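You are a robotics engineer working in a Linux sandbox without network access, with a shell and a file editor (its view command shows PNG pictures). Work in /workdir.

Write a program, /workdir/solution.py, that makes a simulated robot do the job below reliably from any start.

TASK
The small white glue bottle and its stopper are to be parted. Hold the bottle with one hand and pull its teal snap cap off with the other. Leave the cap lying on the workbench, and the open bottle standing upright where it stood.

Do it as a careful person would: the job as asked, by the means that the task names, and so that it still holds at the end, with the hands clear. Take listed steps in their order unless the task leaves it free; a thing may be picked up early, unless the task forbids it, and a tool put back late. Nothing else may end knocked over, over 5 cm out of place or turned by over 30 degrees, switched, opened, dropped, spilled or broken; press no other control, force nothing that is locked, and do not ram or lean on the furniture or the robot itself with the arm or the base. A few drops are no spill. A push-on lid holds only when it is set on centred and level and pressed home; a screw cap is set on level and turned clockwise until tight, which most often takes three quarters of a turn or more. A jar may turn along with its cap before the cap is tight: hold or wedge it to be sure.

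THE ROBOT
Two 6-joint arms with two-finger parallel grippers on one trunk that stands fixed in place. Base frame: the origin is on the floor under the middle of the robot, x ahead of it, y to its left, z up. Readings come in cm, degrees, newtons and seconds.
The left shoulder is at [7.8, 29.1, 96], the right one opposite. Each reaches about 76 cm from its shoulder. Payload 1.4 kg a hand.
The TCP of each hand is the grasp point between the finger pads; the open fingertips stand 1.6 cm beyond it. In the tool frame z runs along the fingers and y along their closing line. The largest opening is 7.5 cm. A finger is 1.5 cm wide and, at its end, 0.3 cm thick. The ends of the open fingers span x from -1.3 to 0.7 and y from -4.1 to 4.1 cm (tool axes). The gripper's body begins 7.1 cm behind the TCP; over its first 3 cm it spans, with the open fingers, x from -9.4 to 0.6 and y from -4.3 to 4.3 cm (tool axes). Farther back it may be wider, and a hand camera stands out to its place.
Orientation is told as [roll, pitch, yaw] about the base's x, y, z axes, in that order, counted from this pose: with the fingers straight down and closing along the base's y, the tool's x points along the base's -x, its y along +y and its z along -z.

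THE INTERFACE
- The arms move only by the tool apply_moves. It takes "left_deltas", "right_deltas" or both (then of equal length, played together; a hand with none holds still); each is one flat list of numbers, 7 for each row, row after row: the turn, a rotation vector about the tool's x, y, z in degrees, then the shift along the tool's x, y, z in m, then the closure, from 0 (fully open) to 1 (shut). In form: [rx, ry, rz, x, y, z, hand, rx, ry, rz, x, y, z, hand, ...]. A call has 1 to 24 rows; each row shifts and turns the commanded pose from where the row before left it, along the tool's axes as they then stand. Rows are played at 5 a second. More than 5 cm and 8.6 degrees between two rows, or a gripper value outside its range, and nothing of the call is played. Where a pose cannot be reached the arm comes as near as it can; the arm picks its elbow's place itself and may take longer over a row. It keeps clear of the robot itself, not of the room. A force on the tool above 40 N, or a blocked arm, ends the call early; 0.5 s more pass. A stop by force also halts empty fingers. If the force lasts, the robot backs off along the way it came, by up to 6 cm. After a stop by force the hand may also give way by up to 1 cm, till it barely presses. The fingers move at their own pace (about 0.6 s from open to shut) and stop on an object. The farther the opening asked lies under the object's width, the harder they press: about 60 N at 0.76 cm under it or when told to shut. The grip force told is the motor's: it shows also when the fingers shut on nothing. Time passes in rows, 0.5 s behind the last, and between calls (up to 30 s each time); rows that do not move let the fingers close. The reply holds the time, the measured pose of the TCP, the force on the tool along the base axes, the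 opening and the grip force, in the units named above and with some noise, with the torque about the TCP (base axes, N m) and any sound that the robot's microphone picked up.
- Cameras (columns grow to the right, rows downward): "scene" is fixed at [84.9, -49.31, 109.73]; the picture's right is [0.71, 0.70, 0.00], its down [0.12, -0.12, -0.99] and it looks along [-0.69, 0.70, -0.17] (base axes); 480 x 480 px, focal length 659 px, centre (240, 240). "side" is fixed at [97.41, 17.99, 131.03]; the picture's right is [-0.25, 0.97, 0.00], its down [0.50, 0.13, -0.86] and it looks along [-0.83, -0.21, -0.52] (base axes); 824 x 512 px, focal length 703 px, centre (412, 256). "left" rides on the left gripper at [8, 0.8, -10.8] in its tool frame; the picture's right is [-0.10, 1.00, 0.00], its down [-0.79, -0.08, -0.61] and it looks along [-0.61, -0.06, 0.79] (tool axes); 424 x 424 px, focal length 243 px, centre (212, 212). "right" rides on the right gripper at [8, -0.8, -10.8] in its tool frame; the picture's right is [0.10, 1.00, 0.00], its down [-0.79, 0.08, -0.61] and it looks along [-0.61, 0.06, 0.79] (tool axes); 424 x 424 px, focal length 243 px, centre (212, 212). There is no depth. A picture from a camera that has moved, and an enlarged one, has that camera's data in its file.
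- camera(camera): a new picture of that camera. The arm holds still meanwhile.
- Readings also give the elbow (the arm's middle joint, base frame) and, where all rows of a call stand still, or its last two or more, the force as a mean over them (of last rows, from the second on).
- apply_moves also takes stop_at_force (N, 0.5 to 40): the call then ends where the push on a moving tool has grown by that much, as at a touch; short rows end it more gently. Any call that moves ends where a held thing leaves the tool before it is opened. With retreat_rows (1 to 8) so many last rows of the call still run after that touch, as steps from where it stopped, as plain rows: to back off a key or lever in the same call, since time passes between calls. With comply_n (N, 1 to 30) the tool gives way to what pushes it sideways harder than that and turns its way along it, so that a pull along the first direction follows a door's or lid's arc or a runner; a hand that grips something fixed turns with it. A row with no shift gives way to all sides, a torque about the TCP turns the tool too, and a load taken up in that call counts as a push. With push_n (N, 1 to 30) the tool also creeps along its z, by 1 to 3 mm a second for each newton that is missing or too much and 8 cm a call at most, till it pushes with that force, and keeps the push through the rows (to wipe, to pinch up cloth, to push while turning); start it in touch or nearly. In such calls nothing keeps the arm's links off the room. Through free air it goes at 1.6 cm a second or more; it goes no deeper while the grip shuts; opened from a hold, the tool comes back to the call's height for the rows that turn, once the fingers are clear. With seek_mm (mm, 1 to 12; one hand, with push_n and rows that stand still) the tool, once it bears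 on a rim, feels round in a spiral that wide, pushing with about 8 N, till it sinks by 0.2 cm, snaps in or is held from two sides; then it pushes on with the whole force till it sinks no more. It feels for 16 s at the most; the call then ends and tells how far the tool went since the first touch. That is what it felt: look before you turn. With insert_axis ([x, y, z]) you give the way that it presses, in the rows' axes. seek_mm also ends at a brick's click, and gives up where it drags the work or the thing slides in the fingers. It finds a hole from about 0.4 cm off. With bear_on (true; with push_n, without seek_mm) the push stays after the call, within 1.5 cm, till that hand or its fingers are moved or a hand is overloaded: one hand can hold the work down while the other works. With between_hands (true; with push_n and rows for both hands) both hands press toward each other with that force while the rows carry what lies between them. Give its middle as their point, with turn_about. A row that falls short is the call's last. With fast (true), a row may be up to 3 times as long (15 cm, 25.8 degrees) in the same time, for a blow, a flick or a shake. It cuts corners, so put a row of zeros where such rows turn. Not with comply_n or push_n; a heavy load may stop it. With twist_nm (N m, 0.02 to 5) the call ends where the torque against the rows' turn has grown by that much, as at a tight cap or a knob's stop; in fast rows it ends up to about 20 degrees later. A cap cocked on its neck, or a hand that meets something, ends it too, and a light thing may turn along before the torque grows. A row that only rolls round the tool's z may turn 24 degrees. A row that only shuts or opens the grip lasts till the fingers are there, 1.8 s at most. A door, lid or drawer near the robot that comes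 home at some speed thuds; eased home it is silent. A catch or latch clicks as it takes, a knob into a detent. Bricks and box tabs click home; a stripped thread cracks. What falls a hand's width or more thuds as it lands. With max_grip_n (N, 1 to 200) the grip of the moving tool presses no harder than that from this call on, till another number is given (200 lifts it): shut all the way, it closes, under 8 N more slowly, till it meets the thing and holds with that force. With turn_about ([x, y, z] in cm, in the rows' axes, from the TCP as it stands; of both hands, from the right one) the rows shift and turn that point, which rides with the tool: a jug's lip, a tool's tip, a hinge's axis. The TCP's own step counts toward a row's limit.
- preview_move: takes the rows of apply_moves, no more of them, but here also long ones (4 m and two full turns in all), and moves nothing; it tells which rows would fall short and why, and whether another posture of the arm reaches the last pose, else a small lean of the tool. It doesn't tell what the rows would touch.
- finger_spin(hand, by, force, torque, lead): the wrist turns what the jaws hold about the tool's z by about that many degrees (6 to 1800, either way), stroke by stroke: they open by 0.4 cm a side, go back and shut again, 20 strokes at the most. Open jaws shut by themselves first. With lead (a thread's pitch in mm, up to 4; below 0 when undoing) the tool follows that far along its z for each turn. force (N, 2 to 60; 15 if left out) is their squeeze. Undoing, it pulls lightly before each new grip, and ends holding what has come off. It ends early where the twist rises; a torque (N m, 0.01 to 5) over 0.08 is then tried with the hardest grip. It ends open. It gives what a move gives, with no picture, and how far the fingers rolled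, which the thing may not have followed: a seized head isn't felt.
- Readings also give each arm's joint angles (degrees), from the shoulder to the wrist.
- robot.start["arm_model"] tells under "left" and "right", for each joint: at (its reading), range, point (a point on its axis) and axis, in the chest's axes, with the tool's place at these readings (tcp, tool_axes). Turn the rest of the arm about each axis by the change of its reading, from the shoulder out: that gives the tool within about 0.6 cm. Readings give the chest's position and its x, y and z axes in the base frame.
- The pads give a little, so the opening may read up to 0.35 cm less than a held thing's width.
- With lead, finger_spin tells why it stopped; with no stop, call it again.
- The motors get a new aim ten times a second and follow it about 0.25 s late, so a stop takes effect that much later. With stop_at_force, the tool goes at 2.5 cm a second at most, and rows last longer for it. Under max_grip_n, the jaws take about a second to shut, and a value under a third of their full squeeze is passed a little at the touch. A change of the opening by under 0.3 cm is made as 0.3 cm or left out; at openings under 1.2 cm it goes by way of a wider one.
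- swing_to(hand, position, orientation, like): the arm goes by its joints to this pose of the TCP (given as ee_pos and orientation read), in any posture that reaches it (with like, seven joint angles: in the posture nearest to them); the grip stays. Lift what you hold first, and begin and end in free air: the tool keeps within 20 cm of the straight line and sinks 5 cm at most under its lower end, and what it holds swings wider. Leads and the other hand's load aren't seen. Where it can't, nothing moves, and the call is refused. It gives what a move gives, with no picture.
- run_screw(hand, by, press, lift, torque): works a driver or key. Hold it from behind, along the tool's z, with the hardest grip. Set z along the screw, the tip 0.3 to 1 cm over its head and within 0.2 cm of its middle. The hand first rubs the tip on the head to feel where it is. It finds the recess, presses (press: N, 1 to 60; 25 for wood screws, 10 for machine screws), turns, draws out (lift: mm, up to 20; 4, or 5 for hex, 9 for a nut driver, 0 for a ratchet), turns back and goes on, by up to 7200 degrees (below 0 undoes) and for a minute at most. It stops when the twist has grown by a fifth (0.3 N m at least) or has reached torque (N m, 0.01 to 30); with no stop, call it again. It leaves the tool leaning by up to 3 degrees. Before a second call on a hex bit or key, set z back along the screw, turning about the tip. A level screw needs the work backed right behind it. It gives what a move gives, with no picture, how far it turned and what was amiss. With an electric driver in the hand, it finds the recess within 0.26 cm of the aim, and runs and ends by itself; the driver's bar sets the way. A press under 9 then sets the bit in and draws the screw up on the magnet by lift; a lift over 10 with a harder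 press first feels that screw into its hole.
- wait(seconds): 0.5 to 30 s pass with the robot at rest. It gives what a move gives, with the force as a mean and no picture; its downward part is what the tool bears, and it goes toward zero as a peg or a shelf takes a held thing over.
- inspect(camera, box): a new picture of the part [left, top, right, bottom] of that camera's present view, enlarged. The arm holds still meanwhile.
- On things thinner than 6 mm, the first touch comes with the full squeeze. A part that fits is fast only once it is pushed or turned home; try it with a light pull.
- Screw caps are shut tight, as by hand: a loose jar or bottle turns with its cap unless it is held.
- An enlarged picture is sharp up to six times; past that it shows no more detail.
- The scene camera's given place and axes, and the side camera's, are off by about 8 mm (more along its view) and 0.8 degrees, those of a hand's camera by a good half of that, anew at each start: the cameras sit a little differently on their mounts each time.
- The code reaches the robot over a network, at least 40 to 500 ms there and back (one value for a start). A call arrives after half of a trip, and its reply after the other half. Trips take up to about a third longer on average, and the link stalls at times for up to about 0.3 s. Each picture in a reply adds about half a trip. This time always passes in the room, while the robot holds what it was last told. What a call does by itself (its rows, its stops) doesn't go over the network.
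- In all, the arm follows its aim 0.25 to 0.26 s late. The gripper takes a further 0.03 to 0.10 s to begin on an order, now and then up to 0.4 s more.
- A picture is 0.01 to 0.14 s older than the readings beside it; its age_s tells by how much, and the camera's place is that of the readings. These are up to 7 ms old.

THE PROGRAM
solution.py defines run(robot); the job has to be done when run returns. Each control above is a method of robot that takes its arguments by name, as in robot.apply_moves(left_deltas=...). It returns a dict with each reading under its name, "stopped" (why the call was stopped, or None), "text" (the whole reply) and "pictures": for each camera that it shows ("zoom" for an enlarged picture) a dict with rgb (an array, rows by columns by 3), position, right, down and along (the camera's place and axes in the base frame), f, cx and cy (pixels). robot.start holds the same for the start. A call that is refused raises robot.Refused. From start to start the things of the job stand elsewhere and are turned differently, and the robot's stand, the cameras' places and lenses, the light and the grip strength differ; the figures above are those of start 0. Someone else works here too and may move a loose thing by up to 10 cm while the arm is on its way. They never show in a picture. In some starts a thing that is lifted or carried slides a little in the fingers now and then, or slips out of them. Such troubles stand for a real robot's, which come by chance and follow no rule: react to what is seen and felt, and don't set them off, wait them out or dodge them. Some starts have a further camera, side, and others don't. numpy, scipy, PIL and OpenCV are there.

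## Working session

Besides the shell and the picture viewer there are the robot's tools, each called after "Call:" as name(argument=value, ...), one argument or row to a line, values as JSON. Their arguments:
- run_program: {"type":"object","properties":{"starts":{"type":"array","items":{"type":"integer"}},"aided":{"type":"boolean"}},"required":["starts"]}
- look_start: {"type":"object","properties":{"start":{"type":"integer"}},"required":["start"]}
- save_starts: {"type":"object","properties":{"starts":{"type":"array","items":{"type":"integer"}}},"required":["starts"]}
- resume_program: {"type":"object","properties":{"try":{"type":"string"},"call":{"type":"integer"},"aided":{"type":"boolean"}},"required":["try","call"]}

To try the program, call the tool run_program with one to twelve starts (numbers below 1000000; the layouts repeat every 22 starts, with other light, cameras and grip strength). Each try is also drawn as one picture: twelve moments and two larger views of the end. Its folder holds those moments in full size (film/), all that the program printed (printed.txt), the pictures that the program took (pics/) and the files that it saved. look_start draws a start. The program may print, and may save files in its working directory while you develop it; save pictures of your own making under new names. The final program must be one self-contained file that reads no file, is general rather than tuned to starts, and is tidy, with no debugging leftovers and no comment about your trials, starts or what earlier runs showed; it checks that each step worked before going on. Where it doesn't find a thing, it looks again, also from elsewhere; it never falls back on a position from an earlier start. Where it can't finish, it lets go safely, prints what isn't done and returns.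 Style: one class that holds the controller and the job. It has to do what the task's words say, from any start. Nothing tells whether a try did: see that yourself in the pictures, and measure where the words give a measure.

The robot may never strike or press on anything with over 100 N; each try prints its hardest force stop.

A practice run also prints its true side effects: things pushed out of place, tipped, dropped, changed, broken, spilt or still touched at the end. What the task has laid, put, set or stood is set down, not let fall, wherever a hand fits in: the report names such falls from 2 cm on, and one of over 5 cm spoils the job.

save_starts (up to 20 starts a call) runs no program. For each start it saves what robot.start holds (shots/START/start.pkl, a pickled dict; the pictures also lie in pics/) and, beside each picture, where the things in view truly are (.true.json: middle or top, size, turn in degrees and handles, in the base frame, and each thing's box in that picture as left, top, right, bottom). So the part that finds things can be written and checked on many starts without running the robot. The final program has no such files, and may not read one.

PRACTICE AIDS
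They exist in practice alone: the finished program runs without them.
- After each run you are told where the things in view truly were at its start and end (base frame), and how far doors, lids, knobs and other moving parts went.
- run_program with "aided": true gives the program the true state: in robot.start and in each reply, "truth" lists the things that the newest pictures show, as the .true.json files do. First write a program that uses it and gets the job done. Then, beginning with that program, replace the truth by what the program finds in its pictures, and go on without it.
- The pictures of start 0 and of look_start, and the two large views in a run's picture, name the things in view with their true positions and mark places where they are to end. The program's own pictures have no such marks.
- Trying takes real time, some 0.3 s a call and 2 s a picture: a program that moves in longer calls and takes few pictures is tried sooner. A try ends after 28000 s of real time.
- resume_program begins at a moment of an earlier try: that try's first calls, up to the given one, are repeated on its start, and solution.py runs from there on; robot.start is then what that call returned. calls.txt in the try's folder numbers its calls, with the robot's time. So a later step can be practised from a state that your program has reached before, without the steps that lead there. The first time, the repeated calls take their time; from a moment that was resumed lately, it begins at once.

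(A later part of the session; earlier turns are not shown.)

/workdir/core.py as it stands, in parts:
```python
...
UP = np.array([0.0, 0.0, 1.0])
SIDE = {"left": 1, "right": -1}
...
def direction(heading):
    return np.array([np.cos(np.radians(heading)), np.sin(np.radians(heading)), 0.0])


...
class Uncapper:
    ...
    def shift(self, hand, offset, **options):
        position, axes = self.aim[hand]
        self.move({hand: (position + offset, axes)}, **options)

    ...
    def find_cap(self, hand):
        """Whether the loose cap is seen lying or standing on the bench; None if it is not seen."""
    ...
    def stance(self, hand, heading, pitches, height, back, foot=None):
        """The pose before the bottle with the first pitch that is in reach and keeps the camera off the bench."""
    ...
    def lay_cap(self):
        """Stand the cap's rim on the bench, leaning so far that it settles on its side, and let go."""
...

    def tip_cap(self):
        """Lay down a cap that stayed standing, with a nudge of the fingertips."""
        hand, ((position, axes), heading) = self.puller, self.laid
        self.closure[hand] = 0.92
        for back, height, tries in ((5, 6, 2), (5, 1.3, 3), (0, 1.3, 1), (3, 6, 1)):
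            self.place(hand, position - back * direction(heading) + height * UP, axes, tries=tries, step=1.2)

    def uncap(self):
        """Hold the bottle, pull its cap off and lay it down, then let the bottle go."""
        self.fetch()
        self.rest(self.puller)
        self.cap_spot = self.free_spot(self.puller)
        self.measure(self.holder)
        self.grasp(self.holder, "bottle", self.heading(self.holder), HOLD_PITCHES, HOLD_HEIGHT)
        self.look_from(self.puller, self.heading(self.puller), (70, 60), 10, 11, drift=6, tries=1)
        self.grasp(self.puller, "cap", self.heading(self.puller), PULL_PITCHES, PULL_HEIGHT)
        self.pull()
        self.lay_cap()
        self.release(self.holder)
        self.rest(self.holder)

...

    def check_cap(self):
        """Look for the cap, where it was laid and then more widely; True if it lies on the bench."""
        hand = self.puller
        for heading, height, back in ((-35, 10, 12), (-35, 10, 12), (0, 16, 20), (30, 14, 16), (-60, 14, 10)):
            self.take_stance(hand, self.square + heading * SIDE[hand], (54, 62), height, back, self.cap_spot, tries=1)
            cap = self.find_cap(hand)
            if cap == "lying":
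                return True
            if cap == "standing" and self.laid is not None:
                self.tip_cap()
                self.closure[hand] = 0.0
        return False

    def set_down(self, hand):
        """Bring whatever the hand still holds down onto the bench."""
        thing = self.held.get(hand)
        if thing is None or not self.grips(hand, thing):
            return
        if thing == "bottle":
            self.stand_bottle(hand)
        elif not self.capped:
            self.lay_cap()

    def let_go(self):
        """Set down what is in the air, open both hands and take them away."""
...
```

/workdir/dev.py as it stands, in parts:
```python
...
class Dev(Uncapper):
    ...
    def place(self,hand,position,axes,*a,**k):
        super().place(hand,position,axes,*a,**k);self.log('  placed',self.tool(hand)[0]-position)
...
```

Call:
run_program(
  starts=[0,1,13,17,7,12,2,3,10,11,8,9],
)

```text
start 0: the program ran to its end; ended at 132 s after 92 calls; force stops 0; side effects: none; picture: runs/036_start0/film.png
truly, at the start (base frame, cm): instant glue bottle middle [55.8, 0.0, 82.3], turned -90.0 degrees; glue cap middle [55.8, 0.0, 86.0], turned -90.0 degrees
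truly, at the end (base frame, cm): instant glue bottle middle [55.9, -0.3, 82.3], turned -92.0 degrees; glue cap middle [59.3, 21.5, 78.6], turned -103.0 degrees
fault 0 stand
F 11

start 1: the program ran to its end; ended at 129 s after 94 calls; force stops 0; side effects: none; picture: runs/036_start1/film.png
truly, at the start (base frame, cm): instant glue bottle middle [61.7, 5.0, 82.3], turned -90.0 degrees; glue cap middle [61.7, 5.0, 86.0], turned -90.0 degrees
truly, at the end (base frame, cm): instant glue bottle middle [61.6, 5.1, 82.3], turned -91.0 degrees; glue cap middle [64.0, 27.3, 78.6], turned -98.0 degrees
fault 1 stand
F 11

start 13: the program ran to its end; ended at 175 s after 125 calls; force stops 0; side effects: none; picture: runs/036_start13/film.png
truly, at the start (base frame, cm): instant glue bottle middle [67.3, -5.0, 82.3], turned -90.0 degrees; glue cap middle [67.3, -5.0, 86.0], turned -90.0 degrees
truly, at the end (base frame, cm): instant glue bottle middle [67.2, -4.9, 82.3], turned -89.0 degrees; glue cap middle [68.8, -26.5, 79.4], turned -156.0 degrees
fault 13 stand
Not done: the cap is off, but was not seen lying on the bench.
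F 17

start 17: the program ran to its end; ended at 307 s after 233 calls; force stops 0; side effects: none; picture: runs/036_start17/film.png
truly, at the start (base frame, cm): instant glue bottle middle [72.0, 3.0, 82.3], turned -90.0 degrees
truly, at the end (base frame, cm): instant glue bottle middle [72.1, 2.8, 82.3], turned -90.0 degrees; glue cap middle [70.3, 26.3, 79.4], turned -16.0 degrees
fault 17 stand
Setback: out of reach
Not done: the cap is off, but was not seen lying on the bench.
F 13

start 7: the program ran to its end; ended at 243 s after 190 calls; force stops 0; side effects: glue was pushed out of place; picture: runs/036_start7/film.png
truly, at the start (base frame, cm): instant glue bottle middle [72.0, -9.6, 82.3], turned -90.0 degrees
truly, at the end (base frame, cm): instant glue bottle middle [74.3, -15.3, 82.3], turned -87.0 degrees; glue cap middle [68.6, -29.8, 78.6], turned -86.0 degrees
truly, parts that move: compass leg turns from 0 (shut) to 75 (open) degrees: 12 at the start, 12 to 12 on the way, 12 at the end
fault 7 push
F 21

start 12: the program ran to its end; ended at 263 s after 183 calls; force stops 0; side effects: glue was pushed out of place; picture: runs/036_start12/film.png
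truly, at the start (base frame, cm): instant glue bottle middle [62.0, -9.4, 82.3], turned -90.0 degrees; glue cap middle [62.0, -9.4, 86.0], turned -90.0 degrees
truly, at the end (base frame, cm): instant glue bottle middle [64.8, -16.2, 82.3], turned -88.0 degrees; glue cap middle [56.2, -29.5, 78.6], turned -87.0 degrees
fault 12 push
F 15

start 2: the program ran to its end; ended at 198 s after 167 calls; force stops 0; side effects: none; picture: runs/036_start2/film.png
truly, at the start (base frame, cm): instant glue bottle middle [62.0, 8.8, 82.3], turned -90.0 degrees; glue cap middle [62.0, 8.8, 86.0], turned -90.0 degrees
truly, at the end (base frame, cm): instant glue bottle middle [61.6, 8.5, 82.3], turned -84.0 degrees; glue cap middle [57.6, 30.8, 78.6], turned -91.0 degrees
fault 2 drop1
Setback: injected slip
F 17

start 3: the program ran to its end; ended at 266 s after 179 calls; force stops 0; side effects: none; picture: runs/036_start3/film.png
truly, at the start (base frame, cm): instant glue bottle middle [67.0, -13.0, 82.3], turned -90.0 degrees; glue cap middle [67.0, -13.0, 86.0], turned -90.0 degrees
truly, at the end (base frame, cm): instant glue bottle middle [67.3, -13.3, 82.3], turned -88.0 degrees; glue cap middle [61.7, -29.4, 78.6], turned -80.0 degrees
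truly, parts that move: compass leg turns from 0 (shut) to 75 (open) degrees: 12 at the start, 12 to 12 on the way, 12 at the end
fault 3 drop2
Setback: injected slip
F 13

start 10: the program ran to its end; ended at 286 s after 297 calls; force stops 0; side effects: glue tipped; glue was pushed out of place; picture: runs/036_start10/film.png
truly, at the start (base frame, cm): instant glue bottle middle [67.0, -5.3, 82.3], turned -90.0 degrees
truly, at the end (base frame, cm): instant glue bottle middle [63.8, -8.4, 79.4], turned -135.0 degrees; glue cap middle [66.4, -11.0, 79.4], turned -135.0 degrees
fault 10 slipcap
Setback: injected: left the tool
The right hand could not let go as planned: stopped in row 10 (right hand): the held thing left the tool; the commanded pose is now the measured one
Setback: the bottle was not found
Setback: the bottle was not found
Setback: the bottle was not found
Setback: the bottle was not found
Setback: the bottle was not found
Not done: the bottle is not back where it stood.
Not done: the open bottle was not seen standing in its place with the cap lying on the bench.
F None

start 11: the program ran to its end; ended at 202 s after 147 calls; force stops 0; side effects: none; picture: runs/036_start11/film.png
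truly, at the start (base frame, cm): instant glue bottle middle [62.0, -12.5, 82.3], turned -90.0 degrees; glue cap middle [62.0, -12.5, 86.0], turned -90.0 degrees
truly, at the end (base frame, cm): instant glue bottle middle [62.7, -12.6, 82.3], turned -84.0 degrees; glue cap middle [58.1, -30.4, 78.6], turned 9.0 degrees
fault 11 dropcap
Setback: injected: left the tool
F 15

start 8: the program ran to its end; ended at 195 s after 134 calls; force stops 0; side effects: none; picture: runs/036_start8/film.png
truly, at the start (base frame, cm): instant glue bottle middle [55.8, 5.0, 82.3], turned -90.0 degrees; glue cap middle [55.8, 5.0, 86.0], turned -90.0 degrees
truly, at the end (base frame, cm): instant glue bottle middle [55.5, 5.0, 82.3], turned -92.0 degrees; glue cap middle [57.1, 27.3, 78.6], turned -99.0 degrees
fault 8 weak
Setback: the cap did not come off
F 15

start 9: the program ran to its end; ended at 178 s after 151 calls; force stops 0; side effects: none; picture: runs/036_start9/film.png
truly, at the start (base frame, cm): instant glue bottle middle [67.0, 0.2, 82.3], turned -90.0 degrees; glue cap middle [67.0, 0.2, 86.0], turned -90.0 degrees
truly, at the end (base frame, cm): instant glue bottle middle [67.4, 0.1, 82.3], turned -90.0 degrees; glue cap middle [63.0, 22.5, 78.6], turned 91.0 degrees
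fault 9 noscene
F 15
```

```bash
cd /workdir && grep -n -A200 "== check_cap" runs/036_start13/log.txt | cut -c1-190 | head -90
```

```text
127:== check_cap
128-mv r t102 [ 56.96 -34.21  87.49] lag [-0.68 -0.2  -0.54] [ 0.1 -4.5 -0.3] F [-3.5, 1.6, 0.4] gap 3.37 0.0 q4 101.9 q5 1.7 
129-  placed [-0.09  0.   -0.26]
130-== find_cap right
131-  -> standing
132-== tip_cap
133-mv r t105 [ 63.31 -27.11  87.58] lag [-0.51 -0.14  0.27] [ 0.4 -4.7  0.3] F [0.7, -0.1, 0.5] gap 0.66 0.0 q4 61.3 q5 33.7 
134-mv r t106 [ 63.11 -27.08  86.81] lag [-0.53 -0.05  0.31] [ 0.6 -4.5  0.2] F [-11.4, -0.9, -0.7] gap 0.66 0.0 q4 60.9 q5 34.3 
135-  placed [-0.03  0.09  0.04]
136-mv r t108 [ 63.61 -27.12  82.44] lag [-0.06  0.    0.68] [ 0.8 -4.7 -0.2] F [0.6, -0.6, 0.7] gap 0.66 0.1 q4 64.9 q5 26.4 
137-mv r t109 [ 63.14 -27.16  81.52] lag [-0.06  0.01  0.13] [ 0.6 -4.2 -0.3] F [-0.2, -0.4, 0.5] gap 0.66 0.1 q4 66.5 q5 25.5 
138-mv r t110 [ 63.13 -27.19  81.52] lag [-0.06 -0.01 -0.42] [ 0.4 -3.7 -0. ] F [3.4, -0.7, -0.6] gap 0.66 0.1 q4 66.6 q5 25.4 
139-  placed [-0.01 -0.02 -0.55]
140-mv r t112 [ 67.88 -26.96  83.13] lag [-0.31 -0.06  0.64] [ 0.2 -4.4  0.3] F [1.6, 0.4, -0.2] gap 0.66 0.1 q4 35.2 q5 41.1 
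141-  placed [-0.25 -0.05  1.06]
142-mv r t113 [ 64.69 -27.11  85.17] lag [-0.76 -0.1  -0.96] [-0.  -3.1  0.4] F [14.7, 0.9, -0.5] gap 0.66 0.0 q4 51.3 q5 38.1 
143-  placed [-0.44 -0.04 -1.6 ]
144-mv r t116 [ 57.07 -34.02  87.26] lag [-0.74  0.09 -1.45] [ 0.3 -2.8 -0.5] F [5.4, -0.3, -0.7] gap 7.45 0.1 q4 102.6 q5 0.0 
145-  placed [ 0.02  0.19 -0.49]
146-== find_cap right
147-  -> standing
148-== tip_cap
149-mv r t118 [ 63.13 -27.35  88.59] lag [-0.74 -0.09  0.37] [ 0.4 -4.7  0.2] F [2.0, -0.4, 0.9] gap 1.95 0.0 q4 63.8 q5 32.2 
150-mv r t120 [ 63.47 -27.29  86.72] lag [-0.41 -0.21  0.32] [ 0.7 -4.6  0.1] F [7.8, 0.0, 1.0] gap 0.6 0.0 q4 59.5 q5 34.7 
151-  placed [ 0.33 -0.12 -0.05]
152-mv r t122 [ 63.51 -27.15  82.4 ] lag [-0.04 -0.18  0.65] [ 0.6 -4.8  0. ] F [-6.2, -1.2, 2.5] gap 0.6 0.1 q4 65.3 q5 26.3 
153-mv r t123 [ 63.1  -27.1   81.57] lag [-0.07 -0.11  0.15] [ 0.6 -4.4 -0.1] F [-1.9, 0.6, 0.0] gap 0.6 0.1 q4 66.9 q5 25.2 
154-mv r t124 [ 63.12 -27.14  81.61] lag [-0.09 -0.08 -0.31] [ 0.5 -4.1  0.1] F [1.8, 0.3, -0.5] gap 0.6 0.1 q4 66.9 q5 25.1 
155-  placed [-0.02  0.03 -0.46]
156-mv r t126 [ 68.13 -26.81  83.08] lag [-0.09  0.02  0.7 ] [ 0.5 -4.6  0.4] F [-9.3, 0.0, -0.5] gap 0.6 0.0 q4 31.1 q5 43.2 
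157-  placed [0.   0.1  1.01]
158-mv r t127 [ 64.5  -27.14  85.1 ] lag [-0.73 -0.06 -0.97] [ 0.2 -2.9  0.2] F [9.0, -0.8, -0.9] gap 0.6 0.0 q4 51.6 q5 38.3 
159-  placed [-0.63 -0.07 -1.67]
160-mv r t130 [ 46.41 -27.76  93.21] lag [-1.   -0.15 -1.54] [ 0.5 -3.4  0.2] F [3.1, -1.0, -0.1] gap 7.47 0.2 q4 135.3 q5 -9.2 
161-  placed [-0.27 -0.1  -0.57]
162-== find_cap right
163-  -> standing
164-== tip_cap
165-mv r t134 [ 63.65 -26.87  88.69] lag [-0.48  0.15  0.38] [ 0.4 -4.7  0. ] F [-1.6, 0.8, 0.8] gap 0.7 0.0 q4 58.5 q5 35.9 
166-mv r t135 [ 63.12 -27.09  86.62] lag [-0.5   0.23  0.23] [ 0.4 -4.4  0.3] F [0.3, -0.8, 1.7] gap 0.7 0.0 q4 61.0 q5 34.2 
167-  placed [-0.02  0.08 -0.15]
168-mv r t137 [ 63.57 -27.22  82.44] lag [-0.07  0.18  0.6 ] [ 0.3 -4.6  0.4] F [-6.6, 0.3, 2.5] gap 0.7 0.1 q4 65.1 q5 26.4 
169-mv r t138 [ 62.97 -27.22  81.34] lag [-0.24  0.13 -0.13] [ 0.2 -4.1  0.4] F [2.4, 0.5, 0.2] gap 0.7 0.1 q4 67.4 q5 24.8 
170-mv r t139 [ 62.97 -27.2   81.38] lag [-0.4   0.1  -0.82] [ 0.2 -3.6  0.4] F [0.3, 0.4, -0.7] gap 0.7 0.0 q4 67.4 q5 24.9 
171-  placed [-0.17 -0.03 -0.69]
172-mv r t141 [ 68.26 -26.76  83.31] lag [-0.27  0.25  0.42] [ 0.2 -4.5  0.4] F [-11.1, 0.1, -0.6] gap 0.7 0.1 q4 31.2 q5 42.9 
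173-  placed [0.13 0.15 1.24]
174-mv r t142 [ 64.59 -27.18  85.2 ] lag [-0.82  0.14 -1.15] [ 0.2 -3.   0.3] F [-7.5, -0.2, -2.2] gap 0.7 0.0 q4 51.5 q5 38.2 
175-  placed [-0.54 -0.11 -1.57]
176-mv r t145 [ 52.79 -19.66  92.16] lag [-0.91  0.05 -1.42] [ 0.4 -3.3  0.7] F [2.9, 1.0, -0.4] gap 7.5 0.0 q4 106.5 q5 9.8 
177-  placed [-0.09 -0.09 -0.27]
178-== find_cap right
179-  -> standing
180-== tip_cap
181-mv r t148 [ 63.5  -27.09  88.52] lag [-0.54  0.13  0.33] [ 0.3 -4.7  0. ] F [-13.3, -0.6, -1.9] gap 1.0 0.0 q4 61.5 q5 33.5 
182-mv r t150 [ 63.23 -27.26  86.6 ] lag [-0.45  0.04  0.16] [ 0.2 -4.6  0.2] F [-2.2, 0.7, 0.9] gap 0.59 0.0 q4 61.0 q5 33.9 
183-  placed [ 0.09 -0.09 -0.17]
184-mv r t152 [ 63.52 -27.17  82.54] lag [-0.07  0.04  0.63] [ 0.2 -4.9  0.2] F [-8.0, 0.0, 2.0] gap 0.59 0.2 q4 65.4 q5 26.3 
185-mv r t153 [ 63.09 -27.04  81.63] lag [-0.11  0.17  0.19] [ 0.2 -4.7  0.5] F [-8.3, -1.1, 0.6] gap 0.59 0.0 q4 67.2 q5 24.9 
186-mv r t154 [ 62.96 -27.24  81.67] lag [-0.29  0.1  -0.21] [ 0.3 -4.1  0.3] F [-5.7, 0.4, 0.8] gap 0.59 0.0 q4 67.1 q5 25.4 
187-  placed [-0.18 -0.07 -0.4 ]
188-mv r t156 [ 68.44 -26.71  83.15] lag [0.02 0.3  0.87] [ 0.5 -4.9  0.5] F [-8.3, -0.1, -0.3] gap 0.59 0.0 q4 28.6 q5 44.1 
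189-  placed [0.31 0.2  1.08]
190-mv r t158 [ 64.39 -27.19  84.83] lag [-0.73  0.18 -1.07] [ 0.5 -3.   0.3] F [7.6, 0.6, -0.3] gap 0.59 0.1 q4 52.3 q5 37.8 
191-  placed [-0.74 -0.12 -1.94]
192-mv r t160 [ 61.59 -36.42  92.74] lag [-0.88 -0.03 -0.13] [-0.  -4.2 -0.3] F [-6.6, 4.3, -0.6] gap 7.5 0.1 q4 55.5 q5 46.8 
193-  placed [-0.16 -0.21  0.94]
194-== find_cap right
195-  -> standing
196-== tip_cap
197-mv r t164 [ 63.43 -27.3   87.16] lag [-0.59 -0.16  0.26] [ 0.4 -4.7  0.4] F [-6.6, 0.9, -0.1] gap 1.01 0.0 q4 65.1 q5 29.4 
198-mv r t165 [ 63.31 -27.12  86.84] lag [-0.42 -0.11  0.33] [ 0.5 -4.7  0. ] F [5.9, -0.6, 1.4] gap 0.63 0.0 q4 60.6 q5 34.2 
199-  placed [0.17 0.05 0.07]
200-mv r t167 [ 63.55 -27.06  82.33] lag [-0.    0.    0.59] [ 0.4 -4.8 -0.3] F [0.6, -0.5, 1.5] gap 0.63 0.0 q4 65.1 q5 26.3 
201-mv r t168 [ 62.85 -27.17  81.17] lag [-0.29  0.   -0.31] [ 0.3 -3.8 -0.5] F [-7.8, 0.0, 0.4] gap 0.63 0.0 q4 67.4 q5 25.2 
202-mv r t169 [ 62.93 -27.18  81.36] lag [-0.5  -0.   -1.02] [ 0.2 -3.1 -0.5] F [1.3, 0.1, -1.2] gap 0.63 0.0 q4 67.2 q5 25.2 
203-  placed [-0.21 -0.01 -0.71]
204-mv r t171 [ 68.25 -26.83  83.57] lag [-0.38  0.08  0.48] [ 0.2 -4.4 -0.2] F [-11.9, 0.1, -1.3] gap 0.63 0.1 q4 32.9 q5 41.9 
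205-  placed [0.12 0.08 1.5 ]
206-mv r t172 [ 64.67 -27.14  85.2 ] lag [-0.84  0.   -1.09] [ 0.2 -3.   0.1] F [11.6, -0.3, -1.2] gap 0.63 0.1 q4 51.2 q5 38.2 
207-  placed [-0.46 -0.07 -1.57]
208-mv r t175 [ 48.01 -27.91  99.54] lag [-1.16 -0.24 -1.71] [ 0.5 -4.   0.1] F [4.5, -0.3, 2.1] gap 7.48 0.0 q4 76.0 q5 59.6 
209-  placed [-0.32 -0.24 -0.62]
```

```bash
cd /workdir && grep -n -B8 -A45 "FAULT" runs/036_start10/log.txt | cut -c1-230 | head -90
```

```text
114-FIT 25 right ('0.97', array([61.53, -4.9 , 79.3 ]), 'd', array([-0.08,  0.04,  0.02]), array([-4. , -0.8]), 'teal 0.34 0.30 -0.04')
115-mv r t82 [60.85 -5.4  87.71] lag [ 0.03 -0.11  0.64] [ 0.2 -0.4  0.1] F [-5.9, -2.9, 0.9] gap 3.31 0.0 q4 89.7 q5 -24.9 
116-mv r t83 [60.83 -5.41 87.6 ] lag [ 0.11 -0.06  0.78] [ 0.5 -0.7  0.2] F [-2.7, -1.8, 2.7] gap 3.31 0.0 q4 89.7 q5 -25.0 
117-  placed [0.08 0.05 0.14]
118-FIT 26 right ('0.95', array([61.56, -4.87, 79.24]), 'd', array([ 0.03,  0.03, -0.06]), array([-4. , -0.8]), 'teal 0.41 0.28 -0.00')
119-mv r t84 [60.76 -5.44 87.26] lag [ 0.09 -0.08  0.64] [ 0.2 -0.6  0.2] F [-4.3, -1.2, 1.5] gap 3.31 0.1 q4 89.7 q5 -24.4 
120-  placed [-0.02 -0.01 -0.14]
121-mv r t87 [60.78 -5.48 87.08] lag [ 0.11 -0.12  0.46] [-0.  -0.3 -0.2] F [-3.0, -0.7, 0.7] gap 1.22 19.7 q4 89.6 q5 -24.1 
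122:!!! FAULT slipcap
123-mv r t88 [60.86 -5.43 87.22] lag [ 0.19 -0.07  0.6 ] [ 0.2 -0.7 -0.2] F [-1.3, -0.5, 1.0] gap 2.01 0.1 q4 89.6 q5 -24.6 
124-mv r t90 [60.56 -5.68 89.16] lag [-0.11 -0.32 -1.46] [-0.5  1.4 -0.5] F [0.0, 0.4, -2.4] gap 2.01 0.0 q4 88.4 q5 -18.0 
125-mv r t91 [60.65 -5.75 89.4 ] lag [-0.02 -0.39 -1.22] [-0.5  1.4 -0.6] F [0.9, 0.3, -0.3] gap 0.95 35.1 q4 88.2 q5 -17.7 
126-== let_go
127-== lay_cap
128-mv r t94 [ 61.5  -21.76  88.45] lag [0. 0. 0.] [0. 0. 0.] F [0.3, -0.2, -1.4] gap 0.0 37.9 q4 73.4 q5 25.1 stopped in row 10 (right hand): the held thing left the tool; the commanded pose is now the measured one
129-== release right
130-mv r t95 [ 61.51 -21.75  88.43] lag [ 0.01  0.01 -0.02] [0. 0. 0.] F [1.0, -0.3, 0.4] gap 3.38 0.1 q4 73.4 q5 25.0 
131-mv r t97 [ 58.84 -22.43  91.06] lag [ 0.17  0.36 -0.41] [-0.   0.1 -0.1] F [4.6, 0.5, 0.3] gap 3.38 0.1 q4 80.2 q5 26.1 
132-  placed [ 0.16  0.35 -0.39]
133-mv r t98 [ 55.61 -23.85 100.16] lag [-0.07  0.3  -0.7 ] [ 0.2  1.  -0.1] F [-6.7, 1.4, -3.4] gap 3.38 0.0 q4 74.5 q5 41.7 
134-  placed [-0.25 -0.05 -0.29]
135-mv r t100 [ 40.99 -29.08 101.1 ] lag [ 0.27  0.31 -0.12] [0.3 0.2 0.9] F [2.7, 0.9, -0.1] gap 7.49 0.0 q4 91.6 q5 59.8 
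136-  placed [0.34 0.01 0.58]
137-== stand_bottle left
138-mv l t102 [61.37 -5.97 80.83] lag [ 0.72 -0.01  1.95] [-1.5 -2.5 -0.3] F [-0.5, 0.8, 0.7] gap 2.74 17.6 q4 86.3 q5 -67.1 
139-mv l t104 [61.33 -6.01 80.78] lag [ 1.01 -0.24  3.16] [-2.5 -4.3 -0.4] F [-1.7, -0.4, 2.7] gap 2.74 17.5 q4 86.3 q5 -67.1 
140-mv l t105 [61.35 -6.01 80.84] lag [0.54 0.04 1.32] [-0.9 -1.7 -0.3] F [-0.3, -0.2, 0.3] gap 2.74 17.1 q4 86.3 q5 -67.2 
141-== release left
142-mv l t106 [61.35 -6.01 80.83] lag [0.54 0.04 1.31] [-0.9 -1.7 -0.3] F [-1.0, 1.4, 1.6] gap 7.49 0.1 q4 86.3 q5 -67.2 
143-mv l t107 [58.74 -4.05 82.37] lag [ 0.22  0.07 -0.16] [-0.1 -0.4 -0.2] F [-0.1, -0.7, -0.7] gap 7.49 0.1 q4 98.8 q5 -70.3 
144-  placed [-0.32  0.02 -1.47]
145-mv l t109 [56.43 -2.12 92.63] lag [-0.11  0.08 -0.37] [-0.5 -0.4 -0.4] F [0.2, -0.9, -2.2] gap 7.49 0.1 q4 99.2 q5 -24.0 
146-  placed [-0.34  0.02 -0.21]
147-mv l t112 [ 40.79  15.1  100.93] lag [0.03 0.27 0.05] [-0.4 -0.9 -0.7] F [-1.5, 0.9, -1.8] gap 7.49 0.1 q4 82.7 q5 63.2 
148-  placed [0.14 0.19 0.41]
149-== locate
150-FIT 27 scene None
151-FIT 28 scene None
152-FIT 29 scene None
153-FIT 30 side None
154-FIT 31 side None
155-FIT 32 side None
156-mv r t115 [ 41.96 -15.28  97.64] lag [ 0.   -0.18  0.01] [ 0.2  0.6 -0.4] F [3.8, 0.4, 1.4] gap 7.49 0.2 q4 109.4 q5 31.6 
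157-  placed [-0.25 -0.46  0.12]
158-FIT 33 right None
159-FIT 34 right None
160-FIT 35 right None
161-mv r t118 [ 40.45 -28.74 100.57] lag [-0.2   0.17  0.06] [ 0.1 -0.2  0.4] F [-3.7, 0.9, -2.3] gap 7.49 0.0 q4 94.4 q5 58.3 
162-  placed [-0.2   0.35  0.05]
163-mv l t120 [44.31  4.53 98.52] lag [0.26 0.64 1.08] [-0.9 -1.5  0.3] F [0.1, 0.1, 1.7] gap 7.49 0.0 q4 91.1 q5 34.3 
164-  placed [0.21 0.38 1.  ]
165-FIT 36 left None
166-FIT 37 left None
167-FIT 38 left None
```

View /workdir/runs/036_start10/film.png

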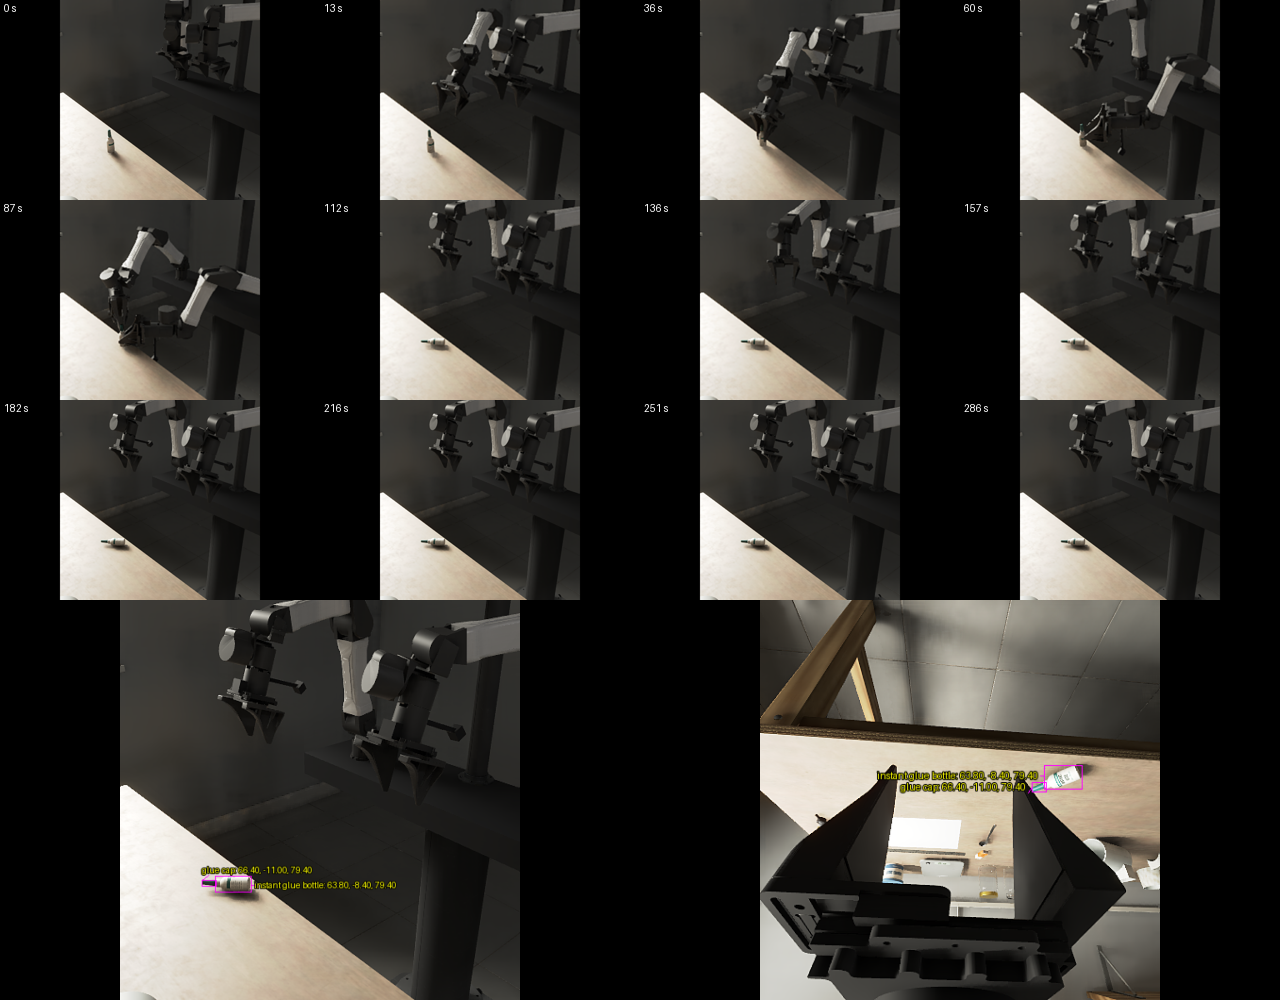

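```bash
cd /workdir && for d in runs/0{17,18,19,2,3}*; do if [ -f $d/log.txt ] && ! grep -q "^fault" $d/printed.txt 2>/dev/null; then echo $d $(grep -c "== tip_cap" $d/log.txt) $(grep -c "== let_go" $d/log.txt) $(grep -c "== lay_cap" $d/log.txt); fi; done | awk '{n++; if($2>0||$3>0)print} END{print n" runs"}'; grep -n -A14 "== lay_cap" runs/035_start223/log.txt | cut -c1-170; grep -n -A400 "== check_cap" runs/036_start17/log.txt | cut -c1-170 | head -40
```

```text
runs/025_start7 0 6 0
runs/026_start7 0 3 1
runs/032_start201 0 6 1
runs/034_start222 0 1 1
92 runs
137:== lay_cap
138-mv r t117 [ 62.08 -29.07  85.71] lag [0.16 0.49 0.7 ] [ 0.1 -0.8  1.2] F [-9.5, 0.7, 0.2] gap 1.18 52.9 q4 48.4 q5 48.0 
139-mv r t118 [ 61.75 -29.57  85.16] lag [0.23 0.43 0.36] [ 0.3 -0.4  0.9] F [-5.9, -0.4, -0.2] gap 1.18 53.5 q4 49.3 q5 47.8 
140-  placed [ 0.07 -0.05 -0.34]
141-EDGE (np.float64(3.5999999999996817), np.float64(0.0))
142-== touch_down right
143-mv r t120 [ 61.82 -29.71  84.79] lag [0.3  0.29 0.69] [ 0.2 -0.6  0.7] F [0.8, 0.9, 1.1] gap 1.18 53.1 q4 50.2 q5 46.7 
144-mv r t121 [ 61.75 -29.72  83.91] lag [0.23 0.28 0.51] [ 0.2 -0.4  0.7] F [2.4, 0.4, 2.1] gap 1.18 53.1 q4 51.6 q5 45.2 
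145-mv r t122 [ 61.71 -29.73  83.31] lag [0.19 0.27 0.61] [ 0.2 -0.4  0.7] F [1.0, 0.4, 1.0] gap 1.18 52.8 q4 52.9 q5 43.8 
146-mv r t123 [ 61.74 -29.78  82.83] lag [0.22 0.22 0.83] [ 0.2 -0.6  0.6] F [-0.3, 0.2, 0.8] gap 1.18 52.8 q4 54.0 q5 42.5 
147-mv r t124 [ 61.75 -29.72  82.22] lag [0.23 0.28 0.92] [ 0.2 -0.8  0.6] F [0.2, -0.5, 1.9] gap 1.18 53.1 q4 55.0 q5 41.1 
148-mv r t125 [ 61.81 -29.68  81.48] lag [0.29 0.32 0.88] [ 0.2 -0.7  0.7] F [0.3, 0.1, 2.2] gap 1.18 53.2 q4 55.6 q5 40.0 
149-mv r t126 [ 61.91 -29.71  80.86] lag [0.39 0.29 0.96] [ 0.2 -0.8  0.6] F [0.5, -0.1, 1.3] gap 1.18 53.0 q4 55.9 q5 38.9 
150-mv r t127 [ 61.95 -29.77  80.38] lag [0.43 0.23 1.18] [ 0.2 -0.9  0.6] F [0.7, -0.1, 3.9] gap 1.18 52.7 q4 56.3 q5 38.2 
151-mv r t128 [ 61.97 -29.76  80.33] lag [0.45 0.24 1.83] [ 0.2 -0.9  0.6] F [4.8, 0.2, 6.0] gap 1.18 52.8 q4 56.3 q5 38.1 
224:== check_cap
225-mv l t170 [57.55 33.41 88.23] lag [-0.21 -0.11 -0.84] [0.1 1.2 0.1] F [-0.3, -0.7, -1.8] gap 7.51 0.0 q4 95.5 q5 11.1 
226-  placed [-0.25  0.08 -0.01]
227-== find_cap left
228-  -> standing
229-== tip_cap
230-mv l t173 [63.63 27.05 85.96] lag [0.05 0.15 0.42] [ 0.1 -0.4 -0.3] F [-2.3, 0.8, 0.5] gap 1.0 0.0 q4 68.4 q5 24.9 
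231-mv l t175 [63.5  26.85 84.79] lag [0.17 0.21 0.51] [ 0.1 -0.5 -0.2] F [4.1, -0.6, 1.3] gap 0.67 0.0 q4 67.5 q5 25.5 
232-  placed [0.12 0.06 0.09]
233-mv l t176 [63.55 26.71 80.21] lag [0.34 0.13 0.72] [ 0.2 -0.8 -0.1] F [-1.0, 0.4, 0.4] gap 0.59 0.0 q4 71.6 q5 17.6 
234-mv l t177 [63.53 26.72 80.16] lag [0.5  0.06 0.88] [ 0.2 -1.  -0.1] F [-0.5, -0.4, 2.1] gap 0.59 0.0 q4 71.6 q5 17.6 
235-mv l t178 [63.23 26.75 79.8 ] lag [0.35 0.02 0.68] [ 0.2 -0.7 -0.2] F [0.7, 0.3, 0.7] gap 0.59 0.0 q4 72.2 q5 17.5 
236-  placed [-0.15 -0.04 -0.2 ]
237-mv l t180 [68.23 26.61 79.92] lag [0.21 0.1  0.6 ] [ 0.2 -0.3 -0.1] F [-8.1, 1.3, 0.4] gap 0.59 0.0 q4 41.8 q5 32.6 
238-  placed [-0.14  0.08 -0.08]
239-mv l t182 [65.31 26.62 83.26] lag [ 0.15  0.04 -0.84] [ 0.3  0.6 -0.1] F [8.2, 0.7, -1.0] gap 0.59 0.1 q4 57.5 q5 29.5 
240-  placed [-0.06 -0.07 -1.44]
241-mv l t184 [58.03 33.25 88.53] lag [ 0.38 -0.04 -0.56] [0.1 0.6 0.1] F [0.4, -0.7, -1.1] gap 7.47 0.1 q4 94.3 q5 11.2 
242-  placed [ 0.23 -0.08  0.29]
243-== find_cap left
244-  -> standing
245-== tip_cap
246-mv l t186 [63.1  26.85 85.61] lag [0.1  0.02 0.35] [ 0.  -0.4 -0.6] F [-6.7, 0.5, 0.1] gap 0.93 0.0 q4 70.1 q5 24.4 
247-mv l t188 [63.49 26.85 84.71] lag [0.21 0.08 0.36] [ 0.  -0.2 -0.4] F [-6.0, -0.3, -0.4] gap 0.67 0.1 q4 67.2 q5 25.9 
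248-  placed [0.11 0.06 0.01]
249-mv l t189 [63.57 26.84 80.4 ] lag [0.41 0.13 0.76] [-0.1 -0.4 -0.3] F [-0.1, 0.7, 1.3] gap 0.67 0.1 q4 71.4 q5 18.0 
250-mv l t190 [63.38 26.82 79.99] lag [0.41 0.16 0.75] [ 0.  -0.6 -0.1] F [0.2, -0.4, 1.7] gap 0.67 0.1 q4 72.5 q5 16.9 
251-  placed [ 0.    0.03 -0.01]
252-mv l t192 [68.21 26.55 79.78] lag [0.25 0.18 0.53] [ 0.  -0.4  0.1] F [-9.0, 1.1, 0.6] gap 0.67 0.0 q4 42.9 q5 31.6 
253-  placed [-0.16  0.02 -0.22]
254-mv l t194 [65.53 26.56 83.34] lag [ 0.41  0.05 -0.83] [0.2 0.4 0. ] F [7.0, -0.2, -0.4] gap 0.67 0.0 q4 56.4 q5 29.9 
255-  placed [ 0.16 -0.13 -1.36]
256-mv l t197 [47.71 26.29 94.79] lag [ 0.33  0.09 -0.31] [ 0.1  0.6 -0.3] F [4.3, 0.5, 0.0] gap 7.51 0.2 q4 125.1 q5 2.3 
257-  placed [-0.07  0.04  0.51]
258-== find_cap left
259-  -> standing
260-== tip_cap
261-mv l t201 [63.16 26.4  85.4 ] lag [ 0.12 -0.3   0.39] [ 0.  -0.5 -0.2] F [-6.3, -0.5, 1.1] gap 0.59 0.1 q4 70.3 q5 23.8 
262-mv l t202 [63.47 26.93 84.71] lag [ 0.21 -0.16  0.4 ] [ 0.1 -0.5 -0.1] F [-6.6, -0.2, -0.6] gap 0.59 0.1 q4 67.3 q5 25.8 
263-  placed [0.09 0.14 0.01]
```

```bash
cd /workdir && python - <<'EOF'
s=open('core.py').read()
def rep(a,b):
    global s
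    assert s.count(a)==1,(s.count(a),a)
    s=s.replace(a,b)
i=s.index('    def tip_cap(self):');j=s.index('    def uncap(self):')
s=s[:i]+'''    def tip_cap(self, height):
        """Nudge a cap that stayed standing with the fingertips, that far above the grip in which it was laid."""
        hand, ((position, axes), heading) = self.puller, self.laid
        self.closure[hand] = 0.92
        for back, lift in [(5, 6)] + [(back, height) for back in (5, 3.5, 2, 0.5)] + [(3, 6)]:
            self.place(hand, position - back * direction(heading) + lift * UP, axes, tolerance=0.3, tries=2, step=1.2)
        self.closure[hand] = 0.0

'''+s[j:]
i=s.index('    def check_cap(self):');j=s.index('    def set_down(self, hand):')
s=s[:i]+'''    def look_for_cap(self):
        """Look for the cap where it was laid, and then more widely."""
        hand = self.puller
        for heading, height, back in ((-35, 10, 12), (0, 16, 20), (30, 14, 16), (-60, 14, 10)):
            pose = self.stance(hand, self.square + heading * SIDE[hand], (54, 62), height, back, self.cap_spot)
            if pose is not None:
                self.place(hand, *pose, tries=1)
                cap = self.find_cap(hand)
                if cap is not None:
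                    return cap
        return None

    def check_cap(self):
        """True once the cap is seen lying on the bench; while it stands it is nudged, each time lower down."""
        cap = self.look_for_cap()
        for height in (2.4, 1.8, 1.2, 0.6, 0.0):
            if cap != "standing" or self.laid is None:
                break
            self.tip_cap(height)
            cap = self.look_for_cap()
        return cap == "lying"

'''+s[j:]
rep('''        elif not self.capped:
            self.lay_cap()
''','''        elif not self.capped:
            self.shift(hand, 4 * UP)
            self.lay_cap()
''')
open('core.py','w').write(s)
EOF
awk 'length>120{print FILENAME": "FNR": "length}' core.py; cat core.py dev.py fault.py > solution.py; python -c "import ast;ast.parse(open('solution.py').read())"
```

```text
(no output)
```

Call:
run_program(
  starts=[0,1,13,17,10,18,4,5,6,21,14],
)

```text
start 0: the program ran to its end; ended at 186 s after 123 calls; force stops 0; side effects: none; picture: runs/037_start0/film.png
truly, at the start (base frame, cm): instant glue bottle middle [55.8, 0.0, 82.3], turned -90.0 degrees; glue cap middle [55.8, 0.0, 86.0], turned -90.0 degrees
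truly, at the end (base frame, cm): instant glue bottle middle [55.7, -0.3, 82.3], turned -91.0 degrees; glue cap middle [61.2, 21.5, 78.6], turned -103.0 degrees
fault 0 stand
F 13

start 1: the program ran to its end; ended at 130 s after 94 calls; force stops 0; side effects: none; picture: runs/037_start1/film.png
truly, at the start (base frame, cm): instant glue bottle middle [61.7, 5.0, 82.3], turned -90.0 degrees; glue cap middle [61.7, 5.0, 86.0], turned -90.0 degrees
truly, at the end (base frame, cm): instant glue bottle middle [61.5, 5.0, 82.3], turned -92.0 degrees; glue cap middle [62.1, 29.1, 78.6], turned 80.0 degrees
fault 1 stand
F 13

start 13: the program ran to its end; ended at 186 s after 140 calls; force stops 0; side effects: none; picture: runs/037_start13/film.png
truly, at the start (base frame, cm): instant glue bottle middle [67.3, -5.0, 82.3], turned -90.0 degrees; glue cap middle [67.3, -5.0, 86.0], turned -90.0 degrees
truly, at the end (base frame, cm): instant glue bottle middle [67.2, -5.1, 82.3], turned -89.0 degrees; glue cap middle [69.4, -26.3, 79.4], turned -155.0 degrees
fault 13 stand
Not done: the cap is off, but was not seen lying on the bench.
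F 17

start 17: the program ran to its end; ended at 256 s after 206 calls; force stops 0; side effects: none; picture: runs/037_start17/film.png
truly, at the start (base frame, cm): instant glue bottle middle [72.0, 3.0, 82.3], turned -90.0 degrees
truly, at the end (base frame, cm): instant glue bottle middle [72.2, 2.6, 82.3], turned -90.0 degrees; glue cap middle [69.4, 26.7, 79.4], turned -34.0 degrees
fault 17 stand
Not done: the cap is off, but was not seen lying on the bench.
F 17

start 10: the program ran to its end; ended at 243 s after 203 calls; force stops 0; side effects: none; picture: runs/037_start10/film.png
truly, at the start (base frame, cm): instant glue bottle middle [67.0, -5.3, 82.3], turned -90.0 degrees
truly, at the end (base frame, cm): instant glue bottle middle [66.4, -5.5, 82.3], turned -94.0 degrees; glue cap middle [63.2, -27.2, 78.6], turned 88.0 degrees
fault 10 slipcap
Setback: injected: left the tool
F 11

start 18: the program ran to its end; ended at 227 s after 155 calls; force stops 0; side effects: none; picture: runs/037_start18/film.png
truly, at the start (base frame, cm): instant glue bottle middle [59.6, 5.0, 82.3], turned -90.0 degrees; glue cap middle [59.6, 5.0, 86.0], turned -90.0 degrees
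truly, at the end (base frame, cm): instant glue bottle middle [59.8, 5.0, 82.3], turned -91.0 degrees; glue cap middle [61.6, 27.0, 78.6], turned -96.0 degrees
fault 18 slipcap
Setback: injected: left the tool
F 17

start 4: the program ran to its end; ended at 190 s after 164 calls; force stops 0; side effects: none; picture: runs/037_start4/film.png
truly, at the start (base frame, cm): instant glue bottle middle [62.0, -8.6, 82.3], turned -90.0 degrees; glue cap middle [62.0, -8.6, 86.0], turned -90.0 degrees
truly, at the end (base frame, cm): instant glue bottle middle [62.3, -8.4, 82.3], turned -89.0 degrees; glue cap middle [57.9, -31.5, 78.6], turned -92.0 degrees
fault 4 moved1
Setback: the bottle is not where it was last seen
F 15

start 5: the program ran to its end; ended at 219 s after 168 calls; force stops 0; side effects: none; picture: runs/037_start5/film.png
truly, at the start (base frame, cm): instant glue bottle middle [67.0, -11.3, 82.3], turned -90.0 degrees; glue cap middle [67.0, -11.3, 86.0], turned -90.0 degrees
truly, at the end (base frame, cm): instant glue bottle middle [67.3, -11.0, 82.3], turned -88.0 degrees; glue cap middle [63.3, -30.0, 78.6], turned 86.0 degrees
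fault 5 moved2
Setback: the bottle is not where it was last seen
F 17

start 6: the program ran to its end; ended at 168 s after 113 calls; force stops 0; side effects: none; picture: runs/037_start6/film.png
truly, at the start (base frame, cm): instant glue bottle middle [60.3, 0.0, 82.3], turned -90.0 degrees; glue cap middle [60.3, 0.0, 86.0], turned -90.0 degrees
truly, at the end (base frame, cm): instant glue bottle middle [60.5, -0.1, 82.3], turned -91.0 degrees; glue cap middle [63.5, 22.2, 78.6], turned -102.0 degrees
fault 6 moved3
Setback: the bottle is not where it was last seen
F 15

start 21: the program ran to its end; ended at 241 s after 178 calls; force stops 0; side effects: none; picture: runs/037_start21/film.png
truly, at the start (base frame, cm): instant glue bottle middle [62.0, -17.1, 82.3], turned -90.0 degrees; glue cap middle [62.0, -17.1, 86.0], turned -90.0 degrees
truly, at the end (base frame, cm): instant glue bottle middle [62.0, -16.7, 82.3], turned -88.0 degrees; glue cap middle [57.7, -30.6, 78.6], turned 86.0 degrees
fault 21 moved3
Setback: the bottle is not where it was last seen
F 11

start 14: the program ran to its end; ended at 195 s after 153 calls; force stops 0; side effects: none; picture: runs/037_start14/film.png
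truly, at the start (base frame, cm): instant glue bottle middle [67.0, -17.9, 82.3], turned -90.0 degrees; glue cap middle [67.0, -17.9, 86.0], turned -90.0 degrees
truly, at the end (base frame, cm): instant glue bottle middle [67.4, -17.9, 82.3], turned -87.0 degrees; glue cap middle [63.7, -32.2, 78.6], turned -83.0 degrees
fault 14 noscene
F 15
```

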